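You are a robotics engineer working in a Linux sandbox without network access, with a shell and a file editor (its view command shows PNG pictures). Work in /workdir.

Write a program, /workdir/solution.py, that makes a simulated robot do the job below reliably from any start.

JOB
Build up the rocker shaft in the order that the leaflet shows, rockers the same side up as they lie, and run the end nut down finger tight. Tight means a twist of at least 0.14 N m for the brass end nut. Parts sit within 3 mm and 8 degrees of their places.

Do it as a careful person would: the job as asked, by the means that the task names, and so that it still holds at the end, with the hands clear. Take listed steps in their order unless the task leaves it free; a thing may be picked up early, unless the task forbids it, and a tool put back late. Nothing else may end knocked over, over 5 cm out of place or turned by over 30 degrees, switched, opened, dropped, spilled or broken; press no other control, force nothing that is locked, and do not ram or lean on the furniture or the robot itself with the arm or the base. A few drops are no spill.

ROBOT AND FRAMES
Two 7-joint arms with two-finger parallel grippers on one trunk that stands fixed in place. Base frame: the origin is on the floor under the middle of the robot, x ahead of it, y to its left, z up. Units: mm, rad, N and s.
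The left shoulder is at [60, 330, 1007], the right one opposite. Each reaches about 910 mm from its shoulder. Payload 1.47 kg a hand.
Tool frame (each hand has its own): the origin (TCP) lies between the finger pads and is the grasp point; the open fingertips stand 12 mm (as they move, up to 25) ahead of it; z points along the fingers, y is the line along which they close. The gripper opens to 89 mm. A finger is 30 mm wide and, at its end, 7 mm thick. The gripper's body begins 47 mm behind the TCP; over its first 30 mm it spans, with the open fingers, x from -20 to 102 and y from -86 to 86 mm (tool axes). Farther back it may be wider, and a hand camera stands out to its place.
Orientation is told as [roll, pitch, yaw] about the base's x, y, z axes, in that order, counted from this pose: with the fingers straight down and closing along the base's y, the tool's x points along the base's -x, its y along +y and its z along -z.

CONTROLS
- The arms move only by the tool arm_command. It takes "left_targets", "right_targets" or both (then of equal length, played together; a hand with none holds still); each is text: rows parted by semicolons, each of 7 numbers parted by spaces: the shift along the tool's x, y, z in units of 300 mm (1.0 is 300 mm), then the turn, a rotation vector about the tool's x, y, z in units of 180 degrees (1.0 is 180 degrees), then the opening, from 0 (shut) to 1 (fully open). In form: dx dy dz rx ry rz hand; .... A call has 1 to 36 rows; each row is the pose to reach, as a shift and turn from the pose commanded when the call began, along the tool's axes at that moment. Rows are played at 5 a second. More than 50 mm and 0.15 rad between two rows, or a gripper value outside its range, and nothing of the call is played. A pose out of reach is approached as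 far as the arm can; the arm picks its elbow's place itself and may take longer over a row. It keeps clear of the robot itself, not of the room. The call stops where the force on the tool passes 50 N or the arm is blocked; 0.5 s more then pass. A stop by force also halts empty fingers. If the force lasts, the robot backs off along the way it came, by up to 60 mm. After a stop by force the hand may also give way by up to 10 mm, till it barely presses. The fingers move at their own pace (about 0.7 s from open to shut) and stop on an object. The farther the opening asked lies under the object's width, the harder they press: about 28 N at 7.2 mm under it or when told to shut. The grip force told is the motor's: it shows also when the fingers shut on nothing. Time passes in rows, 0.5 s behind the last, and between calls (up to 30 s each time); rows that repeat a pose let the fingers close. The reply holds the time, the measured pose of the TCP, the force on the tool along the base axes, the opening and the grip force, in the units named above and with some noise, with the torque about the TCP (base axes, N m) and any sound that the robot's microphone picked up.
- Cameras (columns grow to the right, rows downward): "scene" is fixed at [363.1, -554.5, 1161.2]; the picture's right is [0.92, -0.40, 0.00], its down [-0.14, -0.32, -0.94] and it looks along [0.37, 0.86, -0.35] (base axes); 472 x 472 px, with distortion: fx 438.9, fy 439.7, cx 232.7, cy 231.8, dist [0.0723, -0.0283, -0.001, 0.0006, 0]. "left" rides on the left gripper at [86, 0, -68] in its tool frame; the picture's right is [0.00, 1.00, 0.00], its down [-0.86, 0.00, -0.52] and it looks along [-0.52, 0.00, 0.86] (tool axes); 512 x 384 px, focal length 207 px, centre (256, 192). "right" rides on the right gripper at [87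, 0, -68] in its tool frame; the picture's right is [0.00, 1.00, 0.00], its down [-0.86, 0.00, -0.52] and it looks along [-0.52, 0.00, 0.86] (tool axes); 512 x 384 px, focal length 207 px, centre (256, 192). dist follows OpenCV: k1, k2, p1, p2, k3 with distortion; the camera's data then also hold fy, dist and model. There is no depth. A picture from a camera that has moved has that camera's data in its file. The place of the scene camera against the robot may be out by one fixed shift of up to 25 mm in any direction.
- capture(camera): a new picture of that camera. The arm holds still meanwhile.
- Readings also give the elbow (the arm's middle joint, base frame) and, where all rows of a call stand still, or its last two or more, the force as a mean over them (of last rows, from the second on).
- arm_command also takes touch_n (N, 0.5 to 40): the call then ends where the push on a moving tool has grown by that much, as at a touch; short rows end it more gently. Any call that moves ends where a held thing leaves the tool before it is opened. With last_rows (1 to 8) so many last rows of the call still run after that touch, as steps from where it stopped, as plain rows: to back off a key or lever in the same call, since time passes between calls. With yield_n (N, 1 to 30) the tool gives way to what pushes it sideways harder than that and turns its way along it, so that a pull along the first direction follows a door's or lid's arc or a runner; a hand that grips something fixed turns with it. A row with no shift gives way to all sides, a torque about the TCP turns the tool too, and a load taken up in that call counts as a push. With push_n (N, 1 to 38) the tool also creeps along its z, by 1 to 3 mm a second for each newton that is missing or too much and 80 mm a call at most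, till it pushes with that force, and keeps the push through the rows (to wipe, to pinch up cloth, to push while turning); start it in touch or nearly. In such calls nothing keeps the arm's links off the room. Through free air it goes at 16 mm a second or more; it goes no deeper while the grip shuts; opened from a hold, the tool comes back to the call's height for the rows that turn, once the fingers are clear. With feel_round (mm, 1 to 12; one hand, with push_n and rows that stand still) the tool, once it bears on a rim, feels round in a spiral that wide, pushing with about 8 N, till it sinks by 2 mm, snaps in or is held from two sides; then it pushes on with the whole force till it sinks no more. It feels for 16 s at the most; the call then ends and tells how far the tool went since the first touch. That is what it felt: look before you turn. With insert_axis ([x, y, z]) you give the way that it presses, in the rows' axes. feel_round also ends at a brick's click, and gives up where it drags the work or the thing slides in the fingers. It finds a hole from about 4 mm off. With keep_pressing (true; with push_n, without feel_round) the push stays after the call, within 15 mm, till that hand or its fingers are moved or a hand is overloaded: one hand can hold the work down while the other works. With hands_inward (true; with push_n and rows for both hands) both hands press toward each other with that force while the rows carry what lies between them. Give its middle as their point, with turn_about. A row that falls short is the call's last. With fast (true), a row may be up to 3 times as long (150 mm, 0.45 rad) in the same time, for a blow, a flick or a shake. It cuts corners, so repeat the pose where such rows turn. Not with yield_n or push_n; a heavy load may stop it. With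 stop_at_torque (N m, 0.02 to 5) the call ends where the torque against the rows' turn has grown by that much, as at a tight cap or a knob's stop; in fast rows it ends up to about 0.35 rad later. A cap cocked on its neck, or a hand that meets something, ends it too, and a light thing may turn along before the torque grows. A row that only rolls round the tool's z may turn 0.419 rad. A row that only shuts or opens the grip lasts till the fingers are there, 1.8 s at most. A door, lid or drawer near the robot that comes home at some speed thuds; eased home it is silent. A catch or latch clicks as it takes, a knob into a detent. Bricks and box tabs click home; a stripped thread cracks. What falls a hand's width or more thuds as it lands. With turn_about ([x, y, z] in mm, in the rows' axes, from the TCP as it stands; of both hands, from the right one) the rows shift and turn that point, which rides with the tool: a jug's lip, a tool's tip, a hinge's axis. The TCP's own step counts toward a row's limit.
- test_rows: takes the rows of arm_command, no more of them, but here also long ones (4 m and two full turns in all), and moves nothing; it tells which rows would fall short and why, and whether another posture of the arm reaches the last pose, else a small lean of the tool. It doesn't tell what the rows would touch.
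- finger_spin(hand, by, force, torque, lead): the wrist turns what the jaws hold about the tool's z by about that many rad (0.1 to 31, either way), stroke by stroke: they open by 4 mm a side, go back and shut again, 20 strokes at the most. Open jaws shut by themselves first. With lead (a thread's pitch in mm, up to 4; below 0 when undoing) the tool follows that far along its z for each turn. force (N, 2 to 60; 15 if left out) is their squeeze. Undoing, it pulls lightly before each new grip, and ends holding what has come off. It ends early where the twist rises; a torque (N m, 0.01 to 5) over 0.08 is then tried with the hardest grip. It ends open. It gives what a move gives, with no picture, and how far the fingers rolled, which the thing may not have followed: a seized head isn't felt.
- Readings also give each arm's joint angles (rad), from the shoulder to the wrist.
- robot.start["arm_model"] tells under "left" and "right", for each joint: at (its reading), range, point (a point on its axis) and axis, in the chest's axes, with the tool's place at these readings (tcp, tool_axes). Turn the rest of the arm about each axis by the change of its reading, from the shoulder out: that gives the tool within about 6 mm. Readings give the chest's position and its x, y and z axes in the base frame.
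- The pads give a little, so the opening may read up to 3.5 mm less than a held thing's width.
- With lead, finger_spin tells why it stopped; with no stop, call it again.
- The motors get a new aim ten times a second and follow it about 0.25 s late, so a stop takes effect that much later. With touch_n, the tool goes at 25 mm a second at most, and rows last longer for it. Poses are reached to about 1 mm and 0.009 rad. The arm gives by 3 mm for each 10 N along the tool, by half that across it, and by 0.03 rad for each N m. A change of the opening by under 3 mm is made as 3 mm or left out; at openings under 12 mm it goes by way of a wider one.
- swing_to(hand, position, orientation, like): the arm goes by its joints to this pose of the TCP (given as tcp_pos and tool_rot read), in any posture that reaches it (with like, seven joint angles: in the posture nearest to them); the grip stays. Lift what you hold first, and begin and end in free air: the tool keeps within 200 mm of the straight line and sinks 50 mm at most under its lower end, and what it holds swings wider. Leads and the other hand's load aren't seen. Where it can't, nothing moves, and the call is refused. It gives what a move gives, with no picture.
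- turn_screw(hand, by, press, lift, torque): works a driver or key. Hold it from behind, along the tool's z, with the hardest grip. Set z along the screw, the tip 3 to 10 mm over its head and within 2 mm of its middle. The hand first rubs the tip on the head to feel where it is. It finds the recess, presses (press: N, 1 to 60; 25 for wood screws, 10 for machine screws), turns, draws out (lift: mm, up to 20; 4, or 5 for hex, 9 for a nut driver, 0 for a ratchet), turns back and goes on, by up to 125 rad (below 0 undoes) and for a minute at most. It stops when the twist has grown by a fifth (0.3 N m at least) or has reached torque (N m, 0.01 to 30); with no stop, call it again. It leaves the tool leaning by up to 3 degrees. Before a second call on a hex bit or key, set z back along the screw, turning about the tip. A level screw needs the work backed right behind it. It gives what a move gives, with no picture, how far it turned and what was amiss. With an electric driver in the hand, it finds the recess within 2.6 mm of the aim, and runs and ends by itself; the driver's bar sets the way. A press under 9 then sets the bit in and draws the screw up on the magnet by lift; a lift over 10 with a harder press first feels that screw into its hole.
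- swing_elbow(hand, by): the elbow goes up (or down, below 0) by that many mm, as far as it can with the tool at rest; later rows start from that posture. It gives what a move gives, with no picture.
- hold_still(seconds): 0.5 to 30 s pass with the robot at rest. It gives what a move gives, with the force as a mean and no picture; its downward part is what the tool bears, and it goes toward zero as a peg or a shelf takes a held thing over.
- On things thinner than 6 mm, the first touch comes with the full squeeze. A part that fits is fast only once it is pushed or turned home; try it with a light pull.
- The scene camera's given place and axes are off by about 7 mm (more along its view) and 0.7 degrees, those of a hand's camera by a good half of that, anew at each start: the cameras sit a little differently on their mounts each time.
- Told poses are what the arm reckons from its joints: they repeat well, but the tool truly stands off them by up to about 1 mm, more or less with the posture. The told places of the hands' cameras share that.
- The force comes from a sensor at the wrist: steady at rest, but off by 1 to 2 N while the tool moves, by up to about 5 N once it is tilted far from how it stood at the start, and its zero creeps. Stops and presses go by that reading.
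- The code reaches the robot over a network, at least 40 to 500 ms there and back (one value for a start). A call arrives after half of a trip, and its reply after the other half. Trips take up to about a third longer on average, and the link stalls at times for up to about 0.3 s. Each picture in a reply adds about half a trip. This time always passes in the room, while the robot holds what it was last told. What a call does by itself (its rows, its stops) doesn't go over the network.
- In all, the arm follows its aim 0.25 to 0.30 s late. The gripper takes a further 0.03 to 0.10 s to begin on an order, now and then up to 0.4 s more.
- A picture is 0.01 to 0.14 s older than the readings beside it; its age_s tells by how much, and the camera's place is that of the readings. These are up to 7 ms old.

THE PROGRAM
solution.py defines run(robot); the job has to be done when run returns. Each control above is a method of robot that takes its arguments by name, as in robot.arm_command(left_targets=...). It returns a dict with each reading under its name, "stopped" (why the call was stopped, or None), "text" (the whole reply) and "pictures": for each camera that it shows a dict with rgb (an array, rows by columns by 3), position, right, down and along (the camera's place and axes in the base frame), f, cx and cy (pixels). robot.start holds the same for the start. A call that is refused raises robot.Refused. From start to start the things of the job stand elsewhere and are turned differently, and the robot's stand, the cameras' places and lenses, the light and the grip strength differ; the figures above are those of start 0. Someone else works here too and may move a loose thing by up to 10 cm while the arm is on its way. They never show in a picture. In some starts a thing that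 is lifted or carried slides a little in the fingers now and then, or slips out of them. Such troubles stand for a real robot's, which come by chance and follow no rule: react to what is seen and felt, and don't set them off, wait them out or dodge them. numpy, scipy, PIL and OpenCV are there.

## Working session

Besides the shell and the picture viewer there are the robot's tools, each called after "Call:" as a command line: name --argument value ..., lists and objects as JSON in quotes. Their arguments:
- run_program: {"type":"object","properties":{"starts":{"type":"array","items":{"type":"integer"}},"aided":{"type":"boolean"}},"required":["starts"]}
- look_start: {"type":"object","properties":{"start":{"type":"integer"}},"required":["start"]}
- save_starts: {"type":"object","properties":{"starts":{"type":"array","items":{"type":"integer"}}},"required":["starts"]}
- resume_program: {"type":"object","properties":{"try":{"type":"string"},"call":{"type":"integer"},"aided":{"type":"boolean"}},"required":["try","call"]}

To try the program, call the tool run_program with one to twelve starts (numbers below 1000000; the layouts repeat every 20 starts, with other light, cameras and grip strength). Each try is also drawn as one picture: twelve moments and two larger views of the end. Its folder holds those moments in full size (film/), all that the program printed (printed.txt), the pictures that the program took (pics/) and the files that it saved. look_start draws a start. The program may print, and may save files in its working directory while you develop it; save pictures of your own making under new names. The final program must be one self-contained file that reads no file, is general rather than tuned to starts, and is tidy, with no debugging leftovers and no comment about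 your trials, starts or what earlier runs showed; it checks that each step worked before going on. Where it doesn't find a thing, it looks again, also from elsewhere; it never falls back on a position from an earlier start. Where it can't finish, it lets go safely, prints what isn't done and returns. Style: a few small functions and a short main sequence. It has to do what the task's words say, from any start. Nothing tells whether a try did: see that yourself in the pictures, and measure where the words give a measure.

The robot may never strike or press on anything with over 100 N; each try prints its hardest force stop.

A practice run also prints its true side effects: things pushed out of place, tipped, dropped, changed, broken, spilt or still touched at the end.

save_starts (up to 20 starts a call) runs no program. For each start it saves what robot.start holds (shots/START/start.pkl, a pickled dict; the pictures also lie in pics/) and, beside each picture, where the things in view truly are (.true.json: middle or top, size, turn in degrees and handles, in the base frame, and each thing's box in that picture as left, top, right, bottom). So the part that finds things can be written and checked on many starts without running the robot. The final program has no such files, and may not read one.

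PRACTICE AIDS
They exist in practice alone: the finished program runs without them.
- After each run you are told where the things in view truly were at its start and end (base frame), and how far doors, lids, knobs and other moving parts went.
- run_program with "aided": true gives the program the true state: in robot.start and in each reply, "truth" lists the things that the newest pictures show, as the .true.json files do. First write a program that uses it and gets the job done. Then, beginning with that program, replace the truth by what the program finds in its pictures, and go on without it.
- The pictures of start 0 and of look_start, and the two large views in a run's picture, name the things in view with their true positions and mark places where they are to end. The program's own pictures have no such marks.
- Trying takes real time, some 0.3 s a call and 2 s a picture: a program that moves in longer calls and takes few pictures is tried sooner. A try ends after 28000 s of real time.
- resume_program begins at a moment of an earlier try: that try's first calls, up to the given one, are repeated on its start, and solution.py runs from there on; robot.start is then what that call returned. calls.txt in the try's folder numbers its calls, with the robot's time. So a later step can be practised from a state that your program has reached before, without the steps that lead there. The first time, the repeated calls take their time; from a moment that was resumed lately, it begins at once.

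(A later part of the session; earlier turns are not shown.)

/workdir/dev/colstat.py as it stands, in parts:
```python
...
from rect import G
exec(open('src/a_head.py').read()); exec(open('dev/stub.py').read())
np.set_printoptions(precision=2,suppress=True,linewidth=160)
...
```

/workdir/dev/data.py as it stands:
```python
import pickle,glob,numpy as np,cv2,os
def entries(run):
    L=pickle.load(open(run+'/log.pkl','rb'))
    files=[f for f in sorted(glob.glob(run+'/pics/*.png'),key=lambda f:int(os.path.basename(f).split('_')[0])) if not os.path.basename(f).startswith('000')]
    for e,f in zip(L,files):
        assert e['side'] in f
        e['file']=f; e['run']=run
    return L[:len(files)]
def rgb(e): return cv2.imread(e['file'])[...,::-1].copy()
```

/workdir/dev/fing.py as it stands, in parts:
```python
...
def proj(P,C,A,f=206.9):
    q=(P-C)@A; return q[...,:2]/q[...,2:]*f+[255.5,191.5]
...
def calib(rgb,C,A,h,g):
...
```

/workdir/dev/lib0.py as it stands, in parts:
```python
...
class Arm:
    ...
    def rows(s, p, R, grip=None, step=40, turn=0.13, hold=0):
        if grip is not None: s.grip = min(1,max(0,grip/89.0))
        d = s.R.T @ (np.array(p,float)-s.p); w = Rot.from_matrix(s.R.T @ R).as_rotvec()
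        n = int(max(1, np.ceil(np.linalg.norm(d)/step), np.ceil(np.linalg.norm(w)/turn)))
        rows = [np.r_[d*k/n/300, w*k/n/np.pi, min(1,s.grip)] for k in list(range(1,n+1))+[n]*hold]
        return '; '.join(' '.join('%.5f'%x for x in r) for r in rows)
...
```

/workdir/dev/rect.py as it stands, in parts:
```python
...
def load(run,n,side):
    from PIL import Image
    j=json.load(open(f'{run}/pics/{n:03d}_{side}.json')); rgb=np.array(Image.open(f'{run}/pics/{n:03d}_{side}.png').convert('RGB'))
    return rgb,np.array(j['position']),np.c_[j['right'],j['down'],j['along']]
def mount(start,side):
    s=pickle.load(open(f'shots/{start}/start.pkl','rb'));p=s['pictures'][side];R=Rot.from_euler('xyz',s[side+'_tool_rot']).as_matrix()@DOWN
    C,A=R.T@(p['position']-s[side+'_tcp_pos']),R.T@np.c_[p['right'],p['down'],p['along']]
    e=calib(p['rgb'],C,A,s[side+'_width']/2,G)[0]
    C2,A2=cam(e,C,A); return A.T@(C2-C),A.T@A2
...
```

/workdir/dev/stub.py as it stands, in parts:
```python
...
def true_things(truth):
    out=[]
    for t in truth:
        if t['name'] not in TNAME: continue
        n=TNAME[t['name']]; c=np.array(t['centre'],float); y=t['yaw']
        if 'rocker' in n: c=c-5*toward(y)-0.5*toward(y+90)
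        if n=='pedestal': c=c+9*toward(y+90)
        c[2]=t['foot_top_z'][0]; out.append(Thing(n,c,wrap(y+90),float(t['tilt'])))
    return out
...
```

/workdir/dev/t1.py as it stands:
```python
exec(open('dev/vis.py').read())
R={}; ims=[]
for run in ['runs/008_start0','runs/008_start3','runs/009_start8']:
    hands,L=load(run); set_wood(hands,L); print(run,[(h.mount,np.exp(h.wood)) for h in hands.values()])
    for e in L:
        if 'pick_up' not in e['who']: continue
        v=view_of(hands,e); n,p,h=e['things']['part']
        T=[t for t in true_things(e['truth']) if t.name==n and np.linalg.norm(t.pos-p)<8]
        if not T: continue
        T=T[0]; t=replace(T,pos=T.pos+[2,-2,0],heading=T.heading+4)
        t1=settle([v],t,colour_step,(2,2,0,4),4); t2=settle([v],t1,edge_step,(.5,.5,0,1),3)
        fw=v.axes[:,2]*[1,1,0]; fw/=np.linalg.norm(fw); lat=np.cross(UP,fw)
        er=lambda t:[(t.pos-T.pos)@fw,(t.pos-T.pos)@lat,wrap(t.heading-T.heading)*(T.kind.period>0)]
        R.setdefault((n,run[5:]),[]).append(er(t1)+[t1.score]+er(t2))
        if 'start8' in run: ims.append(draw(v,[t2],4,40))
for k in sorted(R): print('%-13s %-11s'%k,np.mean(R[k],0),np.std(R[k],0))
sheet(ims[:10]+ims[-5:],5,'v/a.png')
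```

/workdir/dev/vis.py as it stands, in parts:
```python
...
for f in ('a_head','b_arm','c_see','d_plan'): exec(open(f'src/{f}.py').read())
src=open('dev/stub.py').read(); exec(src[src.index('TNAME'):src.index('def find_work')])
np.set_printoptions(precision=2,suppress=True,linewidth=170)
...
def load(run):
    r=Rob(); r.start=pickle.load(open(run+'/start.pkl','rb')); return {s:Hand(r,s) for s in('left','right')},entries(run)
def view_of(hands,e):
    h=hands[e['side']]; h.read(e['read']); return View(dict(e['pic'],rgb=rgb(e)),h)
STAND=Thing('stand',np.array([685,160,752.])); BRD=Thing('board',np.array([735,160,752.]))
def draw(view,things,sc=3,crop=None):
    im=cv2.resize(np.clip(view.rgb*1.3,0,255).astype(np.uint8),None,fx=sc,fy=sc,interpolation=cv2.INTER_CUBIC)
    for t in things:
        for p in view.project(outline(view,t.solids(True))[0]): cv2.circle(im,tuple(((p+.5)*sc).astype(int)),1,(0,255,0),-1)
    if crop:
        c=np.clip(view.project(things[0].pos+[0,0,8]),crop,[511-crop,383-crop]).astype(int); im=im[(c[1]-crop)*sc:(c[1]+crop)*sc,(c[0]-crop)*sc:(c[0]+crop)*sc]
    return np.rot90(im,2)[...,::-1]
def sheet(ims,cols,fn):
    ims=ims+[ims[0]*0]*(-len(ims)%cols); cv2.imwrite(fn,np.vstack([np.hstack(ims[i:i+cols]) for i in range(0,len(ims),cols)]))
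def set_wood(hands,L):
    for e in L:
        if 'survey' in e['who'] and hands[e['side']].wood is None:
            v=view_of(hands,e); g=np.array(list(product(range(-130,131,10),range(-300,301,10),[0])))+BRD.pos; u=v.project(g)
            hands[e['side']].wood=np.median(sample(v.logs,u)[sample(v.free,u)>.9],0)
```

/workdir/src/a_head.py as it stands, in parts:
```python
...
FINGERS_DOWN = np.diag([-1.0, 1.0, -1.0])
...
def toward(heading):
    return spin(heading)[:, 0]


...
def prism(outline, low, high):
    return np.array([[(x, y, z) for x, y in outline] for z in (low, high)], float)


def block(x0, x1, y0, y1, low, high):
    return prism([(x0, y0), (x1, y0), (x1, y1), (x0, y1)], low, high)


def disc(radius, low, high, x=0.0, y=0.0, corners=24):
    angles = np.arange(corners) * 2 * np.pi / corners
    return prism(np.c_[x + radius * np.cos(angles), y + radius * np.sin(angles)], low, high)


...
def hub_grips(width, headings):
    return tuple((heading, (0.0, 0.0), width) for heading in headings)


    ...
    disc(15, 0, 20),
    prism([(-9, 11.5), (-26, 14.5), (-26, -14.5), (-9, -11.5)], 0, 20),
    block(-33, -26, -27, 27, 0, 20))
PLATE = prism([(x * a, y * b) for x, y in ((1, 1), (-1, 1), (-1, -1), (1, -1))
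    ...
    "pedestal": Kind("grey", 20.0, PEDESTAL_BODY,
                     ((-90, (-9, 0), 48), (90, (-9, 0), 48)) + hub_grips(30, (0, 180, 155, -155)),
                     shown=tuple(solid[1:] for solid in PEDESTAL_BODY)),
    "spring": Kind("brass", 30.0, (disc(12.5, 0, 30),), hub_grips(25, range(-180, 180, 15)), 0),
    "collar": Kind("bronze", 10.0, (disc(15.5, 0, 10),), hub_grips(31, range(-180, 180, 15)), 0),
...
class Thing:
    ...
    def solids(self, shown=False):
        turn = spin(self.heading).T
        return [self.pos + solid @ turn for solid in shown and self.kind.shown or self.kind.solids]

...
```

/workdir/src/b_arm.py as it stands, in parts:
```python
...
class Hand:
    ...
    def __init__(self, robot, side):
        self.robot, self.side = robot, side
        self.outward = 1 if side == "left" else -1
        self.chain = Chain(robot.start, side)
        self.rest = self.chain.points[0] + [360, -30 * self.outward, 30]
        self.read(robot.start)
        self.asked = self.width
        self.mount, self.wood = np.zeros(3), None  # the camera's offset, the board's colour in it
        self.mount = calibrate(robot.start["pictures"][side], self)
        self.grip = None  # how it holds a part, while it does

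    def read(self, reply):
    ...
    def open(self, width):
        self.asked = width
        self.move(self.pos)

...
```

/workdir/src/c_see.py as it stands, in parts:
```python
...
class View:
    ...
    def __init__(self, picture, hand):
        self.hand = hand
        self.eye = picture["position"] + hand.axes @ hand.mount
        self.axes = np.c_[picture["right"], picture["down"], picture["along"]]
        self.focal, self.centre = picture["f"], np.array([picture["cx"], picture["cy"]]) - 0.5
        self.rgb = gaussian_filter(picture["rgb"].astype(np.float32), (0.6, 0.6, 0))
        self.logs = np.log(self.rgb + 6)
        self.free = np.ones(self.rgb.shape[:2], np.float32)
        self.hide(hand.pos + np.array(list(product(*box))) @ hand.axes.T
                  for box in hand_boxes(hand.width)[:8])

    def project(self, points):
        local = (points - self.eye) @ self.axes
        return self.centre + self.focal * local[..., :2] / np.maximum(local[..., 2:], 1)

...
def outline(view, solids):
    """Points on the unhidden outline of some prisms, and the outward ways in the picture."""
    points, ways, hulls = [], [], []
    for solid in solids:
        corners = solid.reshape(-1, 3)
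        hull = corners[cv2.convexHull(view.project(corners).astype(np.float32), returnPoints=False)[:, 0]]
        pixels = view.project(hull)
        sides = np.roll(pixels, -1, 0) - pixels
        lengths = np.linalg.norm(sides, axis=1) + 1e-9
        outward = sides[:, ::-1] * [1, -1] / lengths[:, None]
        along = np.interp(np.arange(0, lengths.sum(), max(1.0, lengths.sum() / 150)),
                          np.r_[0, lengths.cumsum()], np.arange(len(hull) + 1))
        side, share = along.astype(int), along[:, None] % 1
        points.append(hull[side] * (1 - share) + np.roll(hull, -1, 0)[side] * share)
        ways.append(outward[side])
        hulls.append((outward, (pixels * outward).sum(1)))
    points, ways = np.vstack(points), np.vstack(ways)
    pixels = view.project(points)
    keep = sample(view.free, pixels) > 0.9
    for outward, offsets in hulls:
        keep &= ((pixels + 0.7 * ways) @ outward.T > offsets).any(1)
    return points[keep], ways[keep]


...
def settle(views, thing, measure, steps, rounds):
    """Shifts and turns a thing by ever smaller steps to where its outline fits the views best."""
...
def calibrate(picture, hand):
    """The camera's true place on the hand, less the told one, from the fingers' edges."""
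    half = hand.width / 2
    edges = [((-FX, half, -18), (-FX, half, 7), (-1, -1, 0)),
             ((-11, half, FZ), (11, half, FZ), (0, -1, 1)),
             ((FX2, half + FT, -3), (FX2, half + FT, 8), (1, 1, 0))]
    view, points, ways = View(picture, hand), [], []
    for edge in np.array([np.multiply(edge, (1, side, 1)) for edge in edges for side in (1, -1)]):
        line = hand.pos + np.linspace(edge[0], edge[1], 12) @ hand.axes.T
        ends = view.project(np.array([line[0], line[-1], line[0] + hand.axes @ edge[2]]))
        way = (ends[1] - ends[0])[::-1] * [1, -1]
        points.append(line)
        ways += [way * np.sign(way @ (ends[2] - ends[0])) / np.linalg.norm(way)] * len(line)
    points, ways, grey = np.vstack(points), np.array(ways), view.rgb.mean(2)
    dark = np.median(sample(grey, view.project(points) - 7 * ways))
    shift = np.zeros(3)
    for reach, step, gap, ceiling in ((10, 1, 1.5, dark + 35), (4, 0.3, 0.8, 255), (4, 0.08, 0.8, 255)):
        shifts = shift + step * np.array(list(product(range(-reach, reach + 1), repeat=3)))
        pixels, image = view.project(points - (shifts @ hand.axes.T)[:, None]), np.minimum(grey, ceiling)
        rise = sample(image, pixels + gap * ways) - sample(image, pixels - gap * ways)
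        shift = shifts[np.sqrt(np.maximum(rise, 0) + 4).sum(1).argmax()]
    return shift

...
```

View /workdir/v/a.png

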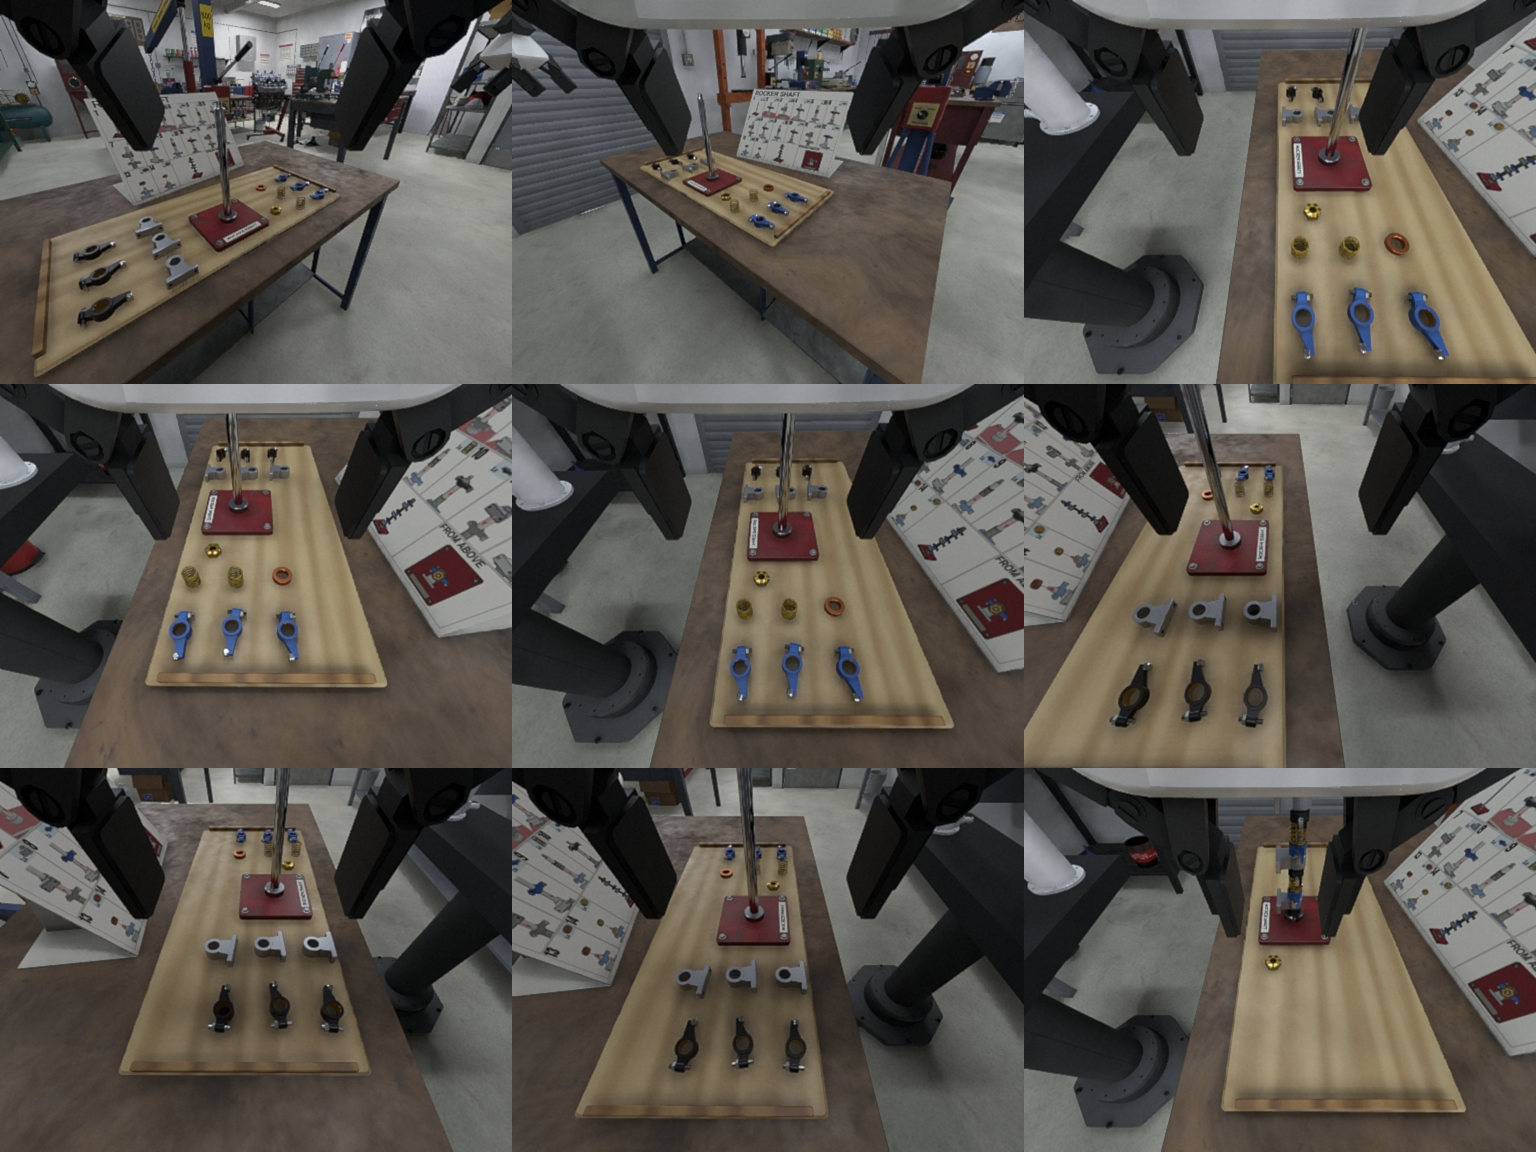

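```bash
cd /workdir; sed -i 's/np.arange(0, lengths.sum(), max(1.0, lengths.sum() \/ 150)),/np.arange(0, lengths.sum() - 0.1, max(1.0, lengths.sum() \/ 150)),/' src/c_see.py; time python dev/t1.py
```

```text
runs/008_start0 [(array([-2.3 , -2.16, -0.54]), array([155.11, 137.28, 105.01], dtype=float32)), (array([3.22, 1.62, 2.34]), array([168.98, 147.32, 107.75], dtype=float32))]
runs/008_start3 [(array([-1.86, -2.08, -2.46]), array([132.73, 122.69,  93.28], dtype=float32)), (array([-4.92, -1.  ,  8.78]), array([152.97, 130.66,  90.83], dtype=float32))]
runs/009_start8 [(array([-6.22, -2.86,  8.16]), array([123.18, 108.91,  89.69], dtype=float32)), (array([-1.6,  0.7, -0.9]), array([145.29, 129.42, 102.91], dtype=float32))]
black rocker  008_start0  [-2.04 -2.32 -1.5   0.31 -2.76 -1.74  0.17] [1.64 0.24 0.41 0.01 0.64 0.15 0.24]
black rocker  008_start3  [-0.78  0.57 -1.67  0.31  0.08  0.79 -0.08] [1.56 0.25 0.24 0.02 0.18 0.13 0.12]
black rocker  009_start8  [-1.15 -0.01 -2.67  0.29 -0.5   0.35 -0.42] [1.58 0.54 0.62 0.02 0.13 0.16 0.12]
blue rocker   008_start0  [ 1.03 -1.48 -0.67  0.66  0.28 -1.27  0.58] [0.04 0.06 0.24 0.01 0.1  0.08 0.24]
blue rocker   008_start3  [-1.82  0.26  0.    0.68 -2.26  0.36  0.92] [0.12 0.07 0.   0.01 0.21 0.08 0.24]
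blue rocker   009_start8  [ 0.36 -0.88 -0.33  0.69 -0.01 -0.54  0.75] [0.21 0.19 0.24 0.01 0.32 0.12 0.2 ]
collar        008_start0  [ 0.66 -1.64  0.    0.87  0.98 -1.45  0.  ] [0. 0. 0. 0. 0. 0. 0.]
collar        008_start3  [-1.89 -0.22  0.    0.9  -1.67 -0.1   0.  ] [0. 0. 0. 0. 0. 0. 0.]
collar        009_start8  [ 0.1  -1.67  0.    0.88  0.31 -1.55  0.  ] [0. 0. 0. 0. 0. 0. 0.]
nut           008_start0  [-2.11  0.35  0.    0.7  -2.34  0.19  0.5 ] [0. 0. 0. 0. 0. 0. 0.]
nut           008_start3  [0.27 0.99 0.5  0.77 0.07 1.4  0.75] [0. 0. 0. 0. 0. 0. 0.]
nut           009_start8  [-0.65  0.37  1.    0.71 -0.91  0.67 -0.25] [0. 0. 0. 0. 0. 0. 0.]
pedestal      008_start0  [-3.35 -0.01  0.    0.75 -3.06 -0.19 -1.08] [1.64 0.3  0.41 0.03 1.44 0.25 0.77]
pedestal      008_start3  [-1.09  1.6  -0.33  0.77 -0.88  1.84 -0.67] [0.45 1.52 0.24 0.04 0.27 1.61 0.77]
pedestal      009_start8  [-1.28  1.22 -0.75  0.75 -1.14  1.34 -0.75] [0.33 0.99 0.25 0.04 0.18 1.23 0.18]
spring        008_start0  [ 3.58 -1.68  0.    0.53  4.33 -1.61  0.  ] [0.21 0.12 0.   0.01 0.15 0.12 0.  ]
spring        008_start3  [ 0.68 -0.18  0.    0.51  1.26 -0.07  0.  ] [0.22 0.12 0.   0.03 0.02 0.08 0.  ]
spring        009_start8  [ 1.65 -1.36  0.    0.56  3.41 -1.29  0.  ] [0.   0.   0.   0.03 0.19 0.04 0.  ]
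real	0m2.395s
user	0m2.423s
sys	0m0.213s
```

View /workdir/v/a.png

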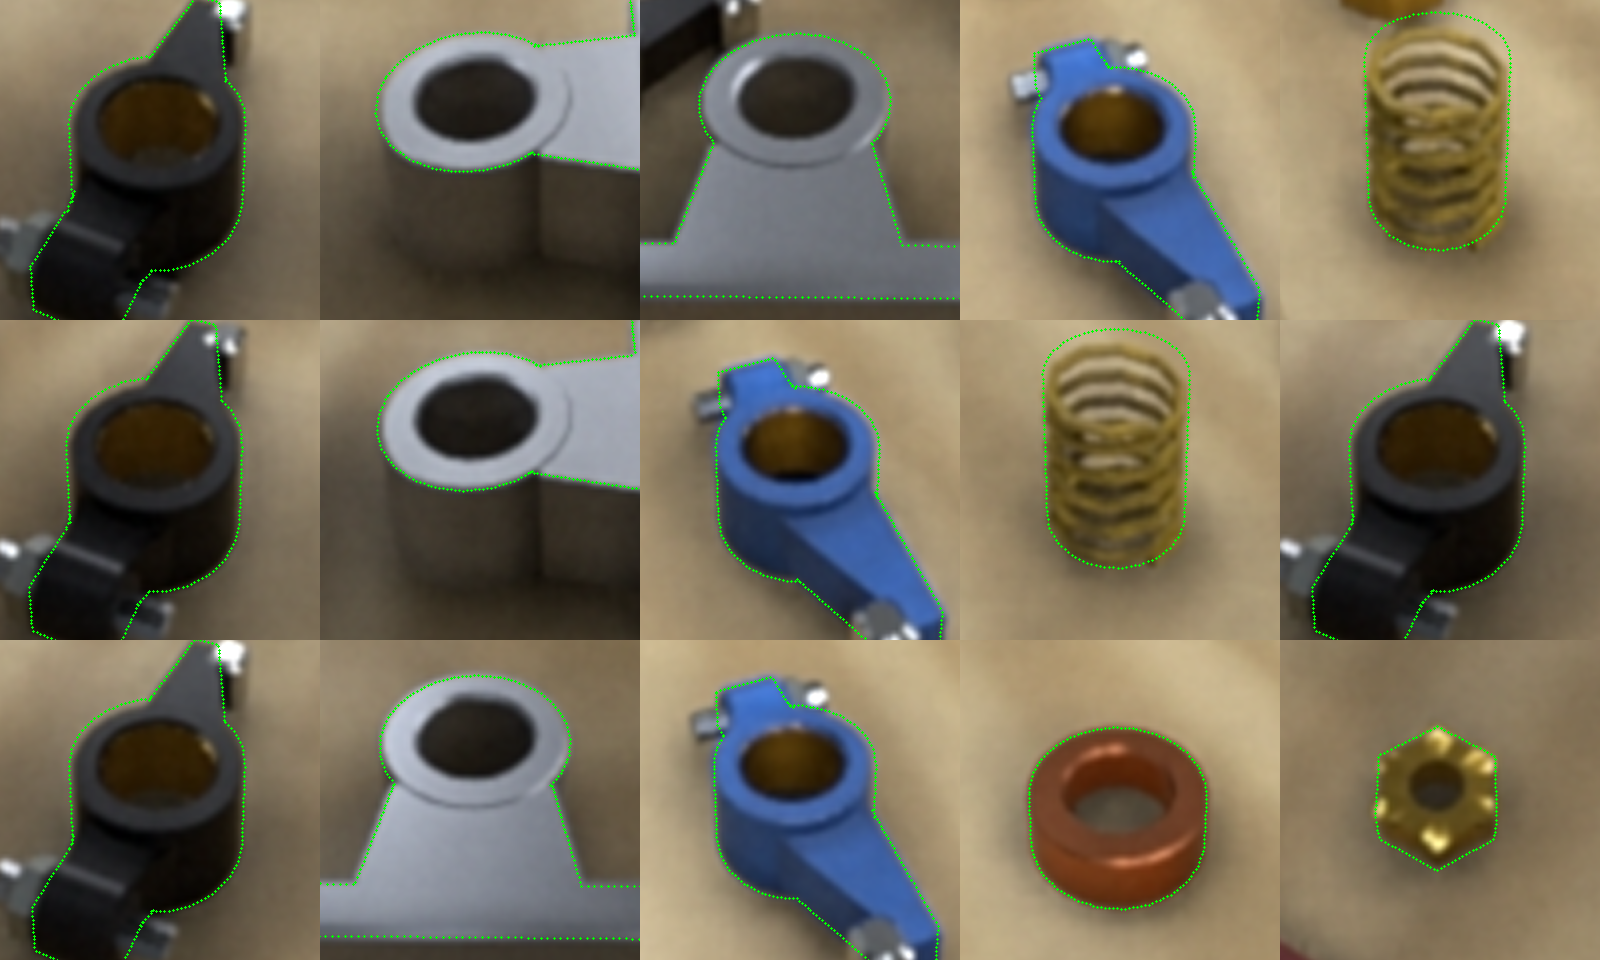

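```bash
cd /workdir; python - <<'EOF'
s=open('src/a_head.py').read()
s=s.replace('''hub_grips(25, range(-180, 180, 15)), 0),''','''hub_grips(25, range(-180, 180, 15)), 0,
                   shown=(disc(12.2, 2, 27.5),)),''')
open('src/a_head.py','w').write(s)
EOF
cat > dev/t2.py <<'EOF'
exec(open('dev/vis.py').read())
import fing
from rect import G
def edge_pts(v,t):
    P,N=outline(v,t.solids(True)); return P,N
out={}
for run in sys.argv[1:]:
    hands,L=load(run); set_wood(hands,L); st=pickle.load(open(run+'/start.pkl','rb'))
    for side,h in hands.items():
        obs=[]
        for e in L:
            if e['side']!=side or not any(k in e['who'] for k in('pick_up','survey','find_work')): continue
            v=view_of(hands,e); 
            for T in true_things(e['truth']):
                if T.pos[2]>760 or T.name=='spring' or np.linalg.norm(T.pos-v.eye)>520: continue
                P,N=outline(v,T.solids(True))
                if len(P)<40: continue
                t=settle([v],T,colour_step,(2,2,0,0),3); t2=settle([v],t,edge_step,(.6,.6,0,0),3)
                if t.score<.25: continue
                P=P[::max(1,len(P)//12)]
                obs.append((P,v.project(P+t2.pos-T.pos),v.eye-h.axes@h.mount,v.axes,h.axes,T.name,e['who'],np.linalg.norm(T.pos-v.eye)))
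        def f(x):
            r=[]
            for P,U,C,A,R,*_ in obs:
                r.append((fing.proj(P,C+R@x[:3],R@Rotation.from_rotvec(np.radians(x[3:6])).as_matrix()@R.T@A)-U).ravel())
            return np.concatenate(r)
        r=least_squares(f,np.zeros(6),loss='soft_l1',f_scale=.5)
        p=st['pictures'][side];R=Rotation.from_euler('xyz',st[side+'_tool_rot']).as_matrix()@FINGERS_DOWN
        C,A=R.T@(p['position']-st[side+'_tcp_pos']),R.T@np.c_[p['right'],p['down'],p['along']]
        e6=fing.calib(p['rgb'],C,A,st[side+'_width']/2,G)[0]
        print(run[5:],side,len(obs),'bundle',r.x,'rms %.2f'%np.sqrt(np.mean(r.fun**2)),'| fing6',e6,'| new',h.mount)
        out[run,side]=r.x
pickle.dump(out,open('dev/mounts.pkl','wb'))
EOF
time python dev/t2.py runs/008_start0 runs/008_start3 runs/009_start8
```

```text
008_start0 left 63 bundle [-4.55 -3.14 -1.01 -0.67 -0.08  0.55] rms 1.00 | fing6 [-2.24 -2.05 -0.44 -0.24 -0.05  0.23] | new [-2.3  -2.16 -0.54]
008_start0 right 64 bundle [ 2.32  3.08  0.36 -0.04  0.57 -0.01] rms 0.49 | fing6 [ 2.9   1.86  1.69 -0.03  0.29  0.16] | new [3.22 1.62 2.34]
008_start3 left 66 bundle [-2.21 -4.18 -3.19 -0.34 -0.02  0.38] rms 0.96 | fing6 [-1.57 -2.23 -1.99 -0.32 -0.22  0.14] | new [-1.86 -2.08 -2.46]
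008_start3 right 62 bundle [-6.94 -0.    7.51  0.4   0.18  0.07] rms 0.76 | fing6 [-4.71 -0.51  9.13  0.19 -0.2   0.16] | new [-4.92 -1.    8.78]
009_start8 left 89 bundle [-6.84 -4.83  7.25 -0.42 -0.09 -0.04] rms 0.87 | fing6 [-6.09 -3.    8.25 -0.16 -0.13  0.01] | new [-6.22 -2.86  8.16]
009_start8 right 75 bundle [-1.59  0.89 -1.51 -0.27  0.1  -0.08] rms 0.48 | fing6 [-1.77  0.53 -0.95 -0.31  0.1   0.12] | new [-1.6  0.7 -0.9]
real	0m5.497s
user	0m6.326s
sys	0m0.188s
```

```bash
cd /workdir; python - <<'EOF'
s=open('dev/stub.py').read()
s=s.replace("-0.5*toward(y+90)","-1.0*toward(y+90)").replace("c=c+9*toward","c=c+9.5*toward")
open('dev/stub.py','w').write(s)
s=open('src/a_head.py').read()
s=s.replace("prism([(-9, 11.5), (-26, 14.5), (-26, -14.5), (-9, -11.5)], 0, 20),\n    block(-33, -26, -27, 27, 0, 20))","prism([(-9, 11.5), (-27, 14.5), (-27, -14.5), (-9, -11.5)], 0, 20),\n    block(-34, -27, -27, 27, 0, 20))").replace("((-90, (-9, 0), 48), (90, (-9, 0), 48))","((-90, (-9.5, 0), 49), (90, (-9.5, 0), 49))")
open('src/a_head.py','w').write(s)
EOF
cat > dev/t3.py <<'EOF'
exec(open('dev/vis.py').read())
import fing
from rect import G
for run in sys.argv[1:]:
    hands,L=load(run); set_wood(hands,L)
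    for side,h in hands.items():
        print(run,side,h.mount); rows=[]
        for e in L:
            if e['side']!=side: continue
            v=view_of(hands,e); p=e['pic']; R=h.axes
            C,A=R.T@(p['position']-h.pos),R.T@np.c_[p['right'],p['down'],p['along']]
            if h.width>88: print('   fing',e['who'][-10:],fing.calib(rgb(e),C,A,h.width/2,G)[0])
            if not any(k in e['who'] for k in('pick_up','survey')): continue
            for T in true_things(e['truth']):
                if T.pos[2]>760 or np.linalg.norm(T.pos-v.eye)>520 or len(outline(v,T.solids(True))[0])<40: continue
                if 'pick_up' in e['who'] and (T.name!=e['things']['part'][0] or np.linalg.norm(T.pos-e['things']['part'][1])>8): continue
                t=settle([v],T,colour_step,(2,2,0,0),3); t2=settle([v],t,edge_step,(.6,.6,0,0),3)
                rows.append((e['who'][-6:],T.name,(t2.pos-T.pos)[:2]))
        for k in sorted({r[:2] for r in rows}):
            a=np.array([r[2] for r in rows if r[:2]==k]); print('     ',k,len(a),np.median(a,0),a.std(0))
EOF
python dev/t3.py runs/008_start0 runs/009_start8 | grep -v "^$"
```

```text
runs/008_start0 left [-2.3  -2.16 -0.54]
   fing >find_work [-2.36 -2.14 -0.72 -0.41 -0.1   0.05]
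   fing ode>survey [-4.08 -1.52 -0.6  -0.53 -0.03  0.22]
   fing tch>survey [-4.66 -1.74 -0.53 -0.3  -0.03  0.24]
      ('ick_up', 'black rocker') 3 [-2.15  2.4 ] [0.15 0.72]
      ('ick_up', 'nut') 1 [-1.  2.] [0. 0.]
      ('ick_up', 'pedestal') 3 [0.45 4.2 ] [0.53 2.09]
      ('survey', 'black rocker') 12 [-2.53  4.1 ] [0.35 0.49]
      ('survey', 'pedestal') 15 [-0.55  5.35] [1.01 0.41]
      ('survey', 'stand') 7 [-1.  -3.1] [0.37 2.58]
runs/008_start0 right [3.22 1.62 2.34]
   fing >find_work [ 3.01  2.25  1.95 -0.01  0.13  0.24]
   fing ode>survey [ 3.38  2.64  1.86 -0.21  0.24  0.1 ]
   fing tch>survey [ 3.55  2.77  1.76 -0.19  0.27  0.07]
      ('ick_up', 'blue rocker') 3 [ 1.85 -0.1 ] [0.07 0.12]
      ('ick_up', 'collar') 1 [1.8 0.1] [0. 0.]
      ('ick_up', 'spring') 2 [2.32 1.1 ] [0.18 0.1 ]
      ('survey', 'blue rocker') 12 [1.4  1.55] [0.24 0.39]
      ('survey', 'collar') 7 [1.7 2.2] [0.28 0.22]
      ('survey', 'nut') 8 [1.5  1.95] [0.23 0.21]
      ('survey', 'spring') 8 [1.83 1.92] [0.26 0.26]
      ('survey', 'stand') 8 [1.23 4.9 ] [0.24 0.  ]
runs/009_start8 left [-6.22 -2.86  8.16]
   fing find_work [-6.23 -3.8   7.71 -0.27 -0.07 -0.06]
   fing survey [-6.12 -4.48  8.22 -0.33  0.03 -0.02]
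   fing survey [-6.16 -4.66  7.92 -0.2  -0.04 -0.09]
   fing survey [-6.4  -5.48  8.85 -0.5  -0.06 -0.22]
   fing tch>survey [-6.36 -5.12  8.35 -0.44 -0.13 -0.21]
      ('ick_up', 'black rocker') 3 [0.5 0.5] [0.19 0.12]
      ('ick_up', 'nut') 1 [0.15 1.1 ] [0. 0.]
      ('ick_up', 'pedestal') 4 [1.15 1.1 ] [1.88 0.74]
      ('survey', 'black rocker') 20 [0.   1.53] [0.35 0.37]
      ('survey', 'nut') 1 [-1.4   4.05] [0. 0.]
      ('survey', 'pedestal') 24 [0.88 2.53] [0.91 0.47]
      ('survey', 'stand') 10 [-1.32 -3.25] [0.41 2.49]
runs/009_start8 right [-1.6  0.7 -0.9]
   fing find_work [-1.46  1.69 -0.78 -0.   -0.01  0.39]
   fing survey [-2.19  0.75 -0.75 -0.32  0.07  0.08]
   fing survey [-2.22  1.12 -0.66 -0.18  0.04  0.16]
   fing survey [-2.1   1.05 -0.49 -0.05 -0.01  0.13]
   fing tch>survey [-1.51  1.44 -0.41 -0.1  -0.19  0.21]
      ('ick_up', 'blue rocker') 3 [1.05 0.2 ] [0.   0.43]
      ('ick_up', 'collar') 1 [ 1.5 -0.4] [0. 0.]
      ('ick_up', 'spring') 2 [1.62 0.55] [0.08 0.15]
      ('survey', 'blue rocker') 18 [ 1.9  -0.07] [0.27 0.28]
      ('survey', 'collar') 9 [2.4 0.2] [0.25 0.15]
      ('survey', 'nut') 10 [1.8  0.15] [0.21 0.21]
      ('survey', 'spring') 12 [ 2.02 -0.07] [0.17 0.3 ]
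      ('survey', 'stand') 10 [1.73 1.9 ] [0.27 0.42]
```

```bash
cd /workdir; cat > dev/t4.py <<'EOF'
exec(open('dev/vis.py').read())
import fing
from rect import G
for run in sys.argv[1:]:
    hands,L=load(run); st=pickle.load(open(run+'/start.pkl','rb'))
    for side,h in hands.items():
        if side=='right': continue
        def rep(tag,p,im):
            R=h.axes; C,A=R.T@(p['position']-h.pos),R.T@np.c_[p['right'],p['down'],p['along']]
            e=fing.calib(im,C,A,h.width/2,G)[0]
            print(tag,h.width,'C',C,'A',np.degrees(Rotation.from_matrix(A).as_euler('xyz')),'e',e,'abs',C+e[:3],p.get('age_s'))
        rep('start',st['pictures'][side],st['pictures'][side]['rgb'])
        for e in L:
            if e['side']!=side: continue
            v=view_of(hands,e)
            if h.width>88: rep(e['who'][-5:],e['pic'],rgb(e))
EOF
python dev/t4.py runs/008_start0 runs/009_start8
```

```text
start 88.8 C [ 85.5    1.31 -67.65] A [-31.11   0.07  90.06] e [-2.24 -2.05 -0.44 -0.24 -0.05  0.23] abs [ 83.25  -0.75 -68.1 ] 0.027
_work 88.8 C [ 85.66   1.04 -67.36] A [-31.09   0.01  90.11] e [-2.36 -2.14 -0.72 -0.41 -0.1   0.05] abs [ 83.29  -1.09 -68.08] 0.04
urvey 88.8 C [ 87.28   0.92 -67.55] A [-31.08  -0.29  90.08] e [-4.08 -1.52 -0.6  -0.53 -0.03  0.22] abs [ 83.21  -0.61 -68.15] 0.048
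urvey 88.8 C [ 87.88   1.05 -67.61] A [-31.09  -0.03  90.03] e [-4.66 -1.74 -0.53 -0.3  -0.03  0.24] abs [ 83.22  -0.69 -68.14] 0.025
start 88.9 C [ 85.8  -0.6 -67.6] A [-31.09  -0.01  89.98] e [-6.09 -3.    8.25 -0.16 -0.13  0.01] abs [ 79.71  -3.6  -59.35] 0.034
_work 88.9 C [ 85.89  -0.2  -67.18] A [-31.08  -0.03  89.91] e [-6.23 -3.8   7.71 -0.27 -0.07 -0.06] abs [ 79.66  -4.   -59.47] 0.02
urvey 88.9 C [ 85.78   0.61 -67.53] A [-31.22  -0.12  89.9 ] e [-6.12 -4.48  8.22 -0.33  0.03 -0.02] abs [ 79.66  -3.88 -59.31] 0.018
urvey 88.9 C [ 85.87   0.82 -67.42] A [-31.12  -0.03  89.94] e [-6.16 -4.66  7.92 -0.2  -0.04 -0.09] abs [ 79.71  -3.83 -59.5 ] 0.013
urvey 88.9 C [ 86.13   1.25 -68.06] A [-31.23  -0.12  90.  ] e [-6.4  -5.48  8.85 -0.5  -0.06 -0.22] abs [ 79.73  -4.24 -59.21] 0.025
urvey 88.9 C [ 86.05   0.82 -67.64] A [-31.12  -0.05  89.96] e [-6.36 -5.12  8.35 -0.44 -0.13 -0.21] abs [ 79.69  -4.3  -59.29] 0.016
```

```bash
cd /workdir; sed -i 's/self.eye = picture\["position"\] + hand.axes @ hand.mount/self.eye = hand.pos + hand.axes @ hand.mount/; s/^    shift = np.zeros(3)$/    shift = np.zeros(3)/; s/^    return shift$/    return hand.mount + shift/' src/c_see.py
python - <<'EOF'
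s=open('/workdir/src/b_arm.py').read()
s=s.replace('''        self.mount, self.wood = np.zeros(3), None  # the camera's offset, the board's colour in it
        self.mount = calibrate(robot.start["pictures"][side], self)
''','''        picture = robot.start["pictures"][side]
        self.mount = self.axes.T @ (picture["position"] - self.pos)  # the camera's place
        self.mount = calibrate(picture, self)
        self.wood = None  # the board's colour, as this camera sees it
''')
open('/workdir/src/b_arm.py','w').write(s)
s=open('dev/t2.py').read()
s=s.replace("v.eye-h.axes@h.mount","v.eye").replace("T.name=='spring' or","T.name in('spring','stand') or").replace("'| fing6',e6,'| new',h.mount","'| fing6',e6+np.r_[C-h.mount,0,0,0]")
open('dev/t2.py','w').write(s)
EOF
python dev/t2.py runs/008_start0 runs/008_start3 runs/009_start8; cat > dev/t5.py <<'EOF'
exec(open('dev/vis.py').read())
ims=[]
for run in ['runs/008_start0','runs/009_start8']:
    hands,L=load(run); set_wood(hands,L)
    for e in [e for e in L if 'survey' in e['who']][:2 if 't0' in run else 6:1 if 't0' in run else 5]:
        v=view_of(hands,e); ims.append(draw(v,[STAND],7,55))
sheet(ims,2,'v/a.png')
EOF
python dev/t5.py
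```

```text
008_start0 left 53 bundle [-0.35 -0.79 -1.47 -0.45 -0.13  0.45] rms 0.62 | fing6 [ 0.06  0.11  0.1  -0.24 -0.05  0.23]
008_start0 right 50 bundle [-0.65  1.37 -1.3   0.05  0.38  0.04] rms 0.45 | fing6 [-0.32  0.24 -0.65 -0.03  0.29  0.16]
008_start3 left 54 bundle [ 0.69 -0.72 -0.96 -0.39 -0.18  0.35] rms 0.51 | fing6 [ 0.29 -0.15  0.47 -0.32 -0.22  0.14]
008_start3 right 48 bundle [-0.85  0.81 -1.18  0.35  0.05  0.23] rms 0.45 | fing6 [ 0.21  0.49  0.35  0.19 -0.2   0.16]
009_start8 left 74 bundle [ 0.36 -1.46 -0.87 -0.44 -0.3  -0.08] rms 0.58 | fing6 [ 0.13 -0.14  0.09 -0.16 -0.13  0.01]
009_start8 right 59 bundle [ 0.5   0.37 -0.32 -0.27  0.06 -0.01] rms 0.40 | fing6 [-0.17 -0.17 -0.05 -0.31  0.1   0.12]
```

View /workdir/v/a.png

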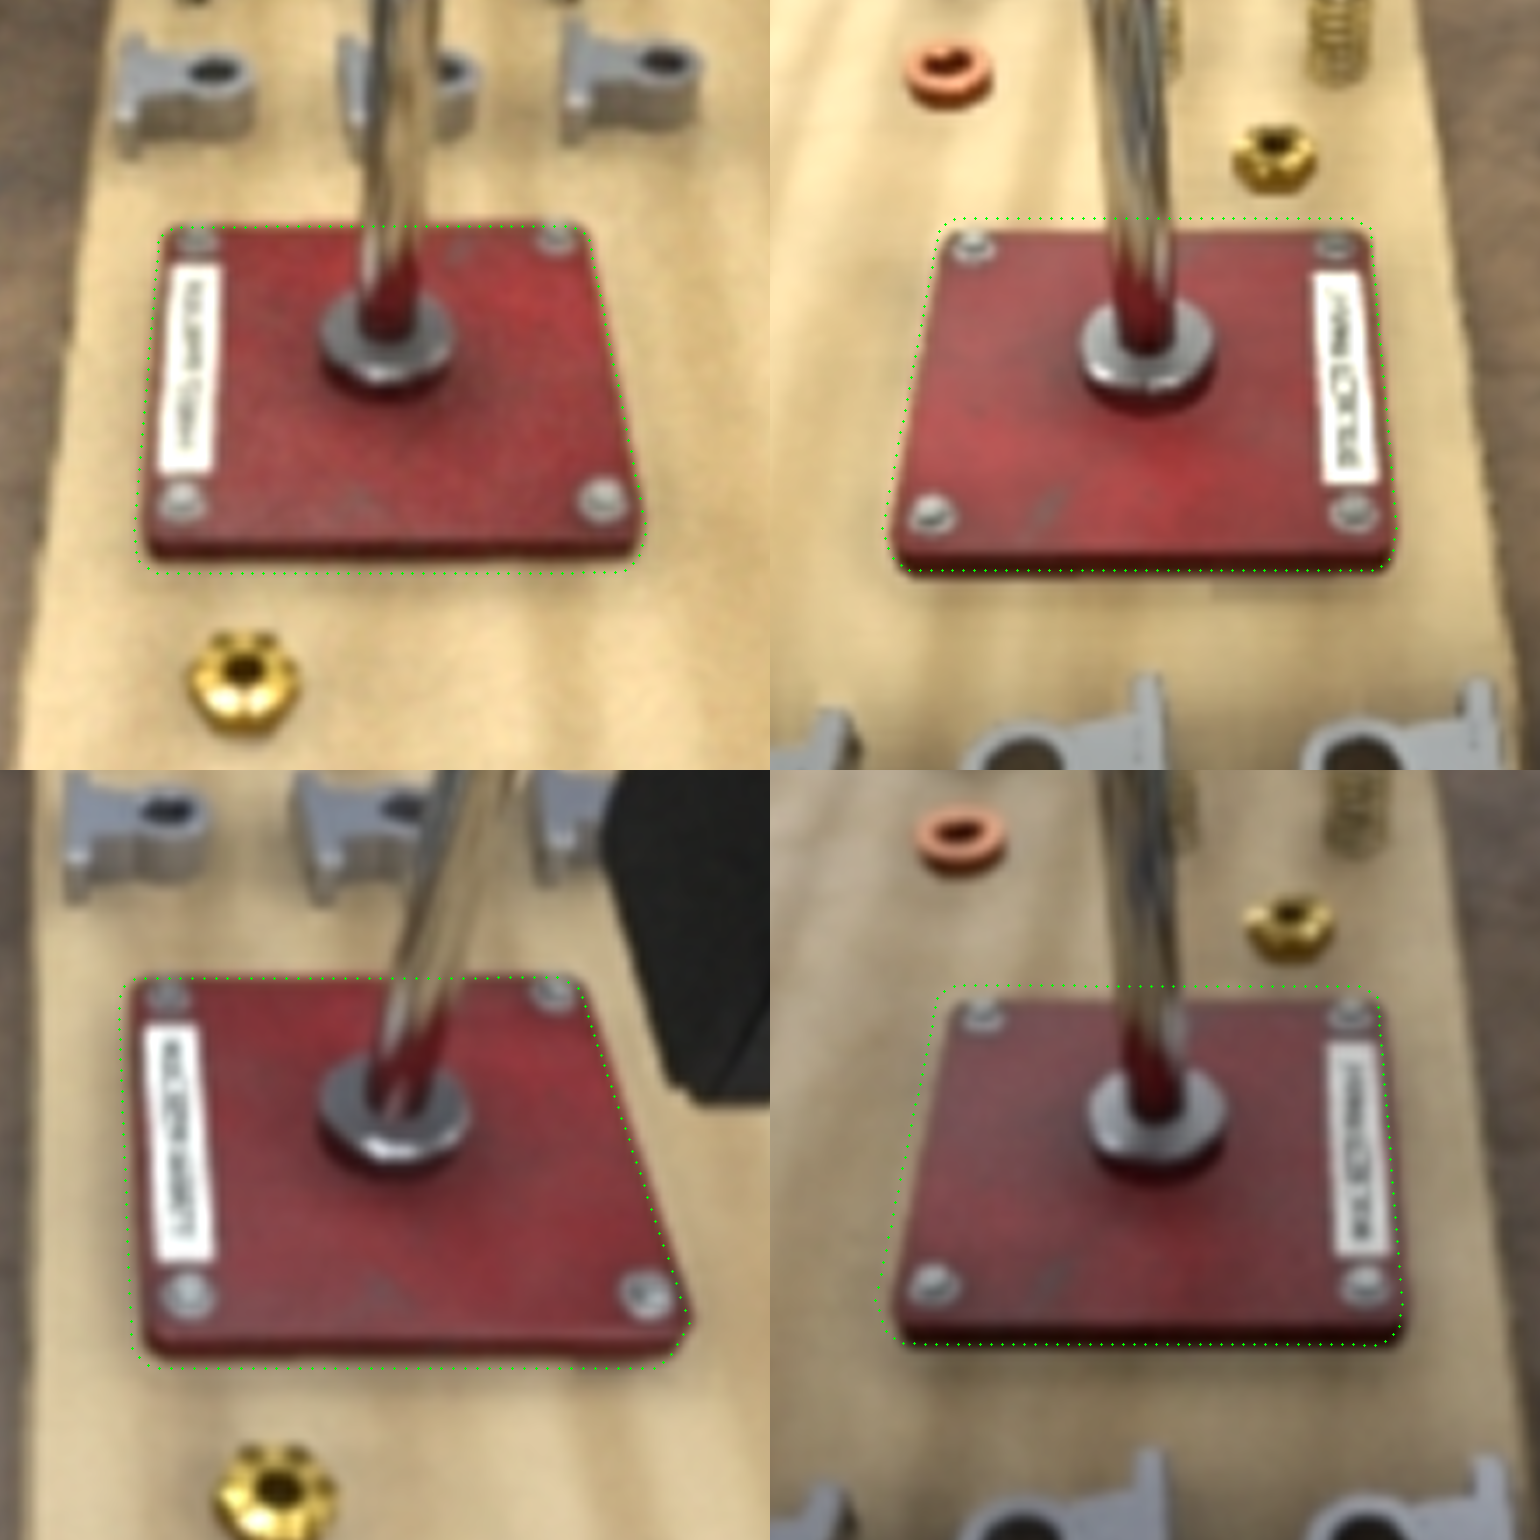

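```bash
cd /workdir; cat > dev/t6.py <<'EOF'
exec(open('dev/vis.py').read())
M=pickle.load(open('dev/mounts.pkl','rb')); V=[]
for run in ['runs/008_start0','runs/008_start3','runs/009_start8']:
    hands,L=load(run); set_wood(hands,L)
    for e in L:
        if any(k in e['who'] for k in('survey','find_work')) and e['n']<80 or ('inspect' in e['who'] and e['n']<95) or ('pick_up' in e['who'] and e['things']['part'][0] in('nut','pedestal','spring')):
            v=view_of(hands,e); x=M[run,e['side']]; R=v.hand.axes; v.eye=v.eye+R@x[:3]; v.axes=R@Rotation.from_rotvec(np.radians(x[3:])).as_matrix()@R.T@v.axes; V.append(v)
print(len(V))
def plate(h,lo,top): return prism([(x*a,y*b) for x,y in((1,1),(-1,1),(-1,-1),(1,-1)) for a,b in((h,h-5),(h-5,h))[::x*y]],lo,top)
res=[]
for h,lo,top in product((68,68.5,69,69.5,70),(0,1,2,3),(8,9,10,11,12)):
    KINDS['stand']=replace(KINDS['stand'],shown=(plate(h,lo,top),))
    res.append((np.mean([settle([v],STAND,edge_step,(.6,.6,0,0),1).score for v in V]),h,lo,top))
print(np.array(sorted(res)[::-1][:6]))
res=[]
for hx,hy,lo,top in product((148,149,150,151),(328,329,330,331),(-12,-10,-8),(-2,-1,0)):
    KINDS['board']=replace(KINDS['board'],shown=(block(-hx,hx,-hy,hy,lo,top),))
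    res.append((np.mean([settle([v],BRD,edge_step,(0,0,0,0),1).score for v in V]),hx,hy,lo,top))
print(np.array(sorted(res)[::-1][:4]))
EOF
time python dev/t6.py
```

```text
58
[[ 7.21 70.    0.   11.  ]
 [ 7.2  70.    1.   11.  ]
 [ 7.17 69.5   1.   12.  ]
 [ 7.17 69.5   0.   12.  ]
 [ 7.1  70.    2.   11.  ]
 [ 7.09 70.    1.   12.  ]]
[[  6.42 149.   330.    -8.    -1.  ]
 [  6.37 149.   330.    -8.    -2.  ]
 [  6.35 148.   330.    -8.     0.  ]
 [  6.33 149.   330.   -10.    -1.  ]]
real	0m4.928s
user	0m4.734s
sys	0m0.384s
```

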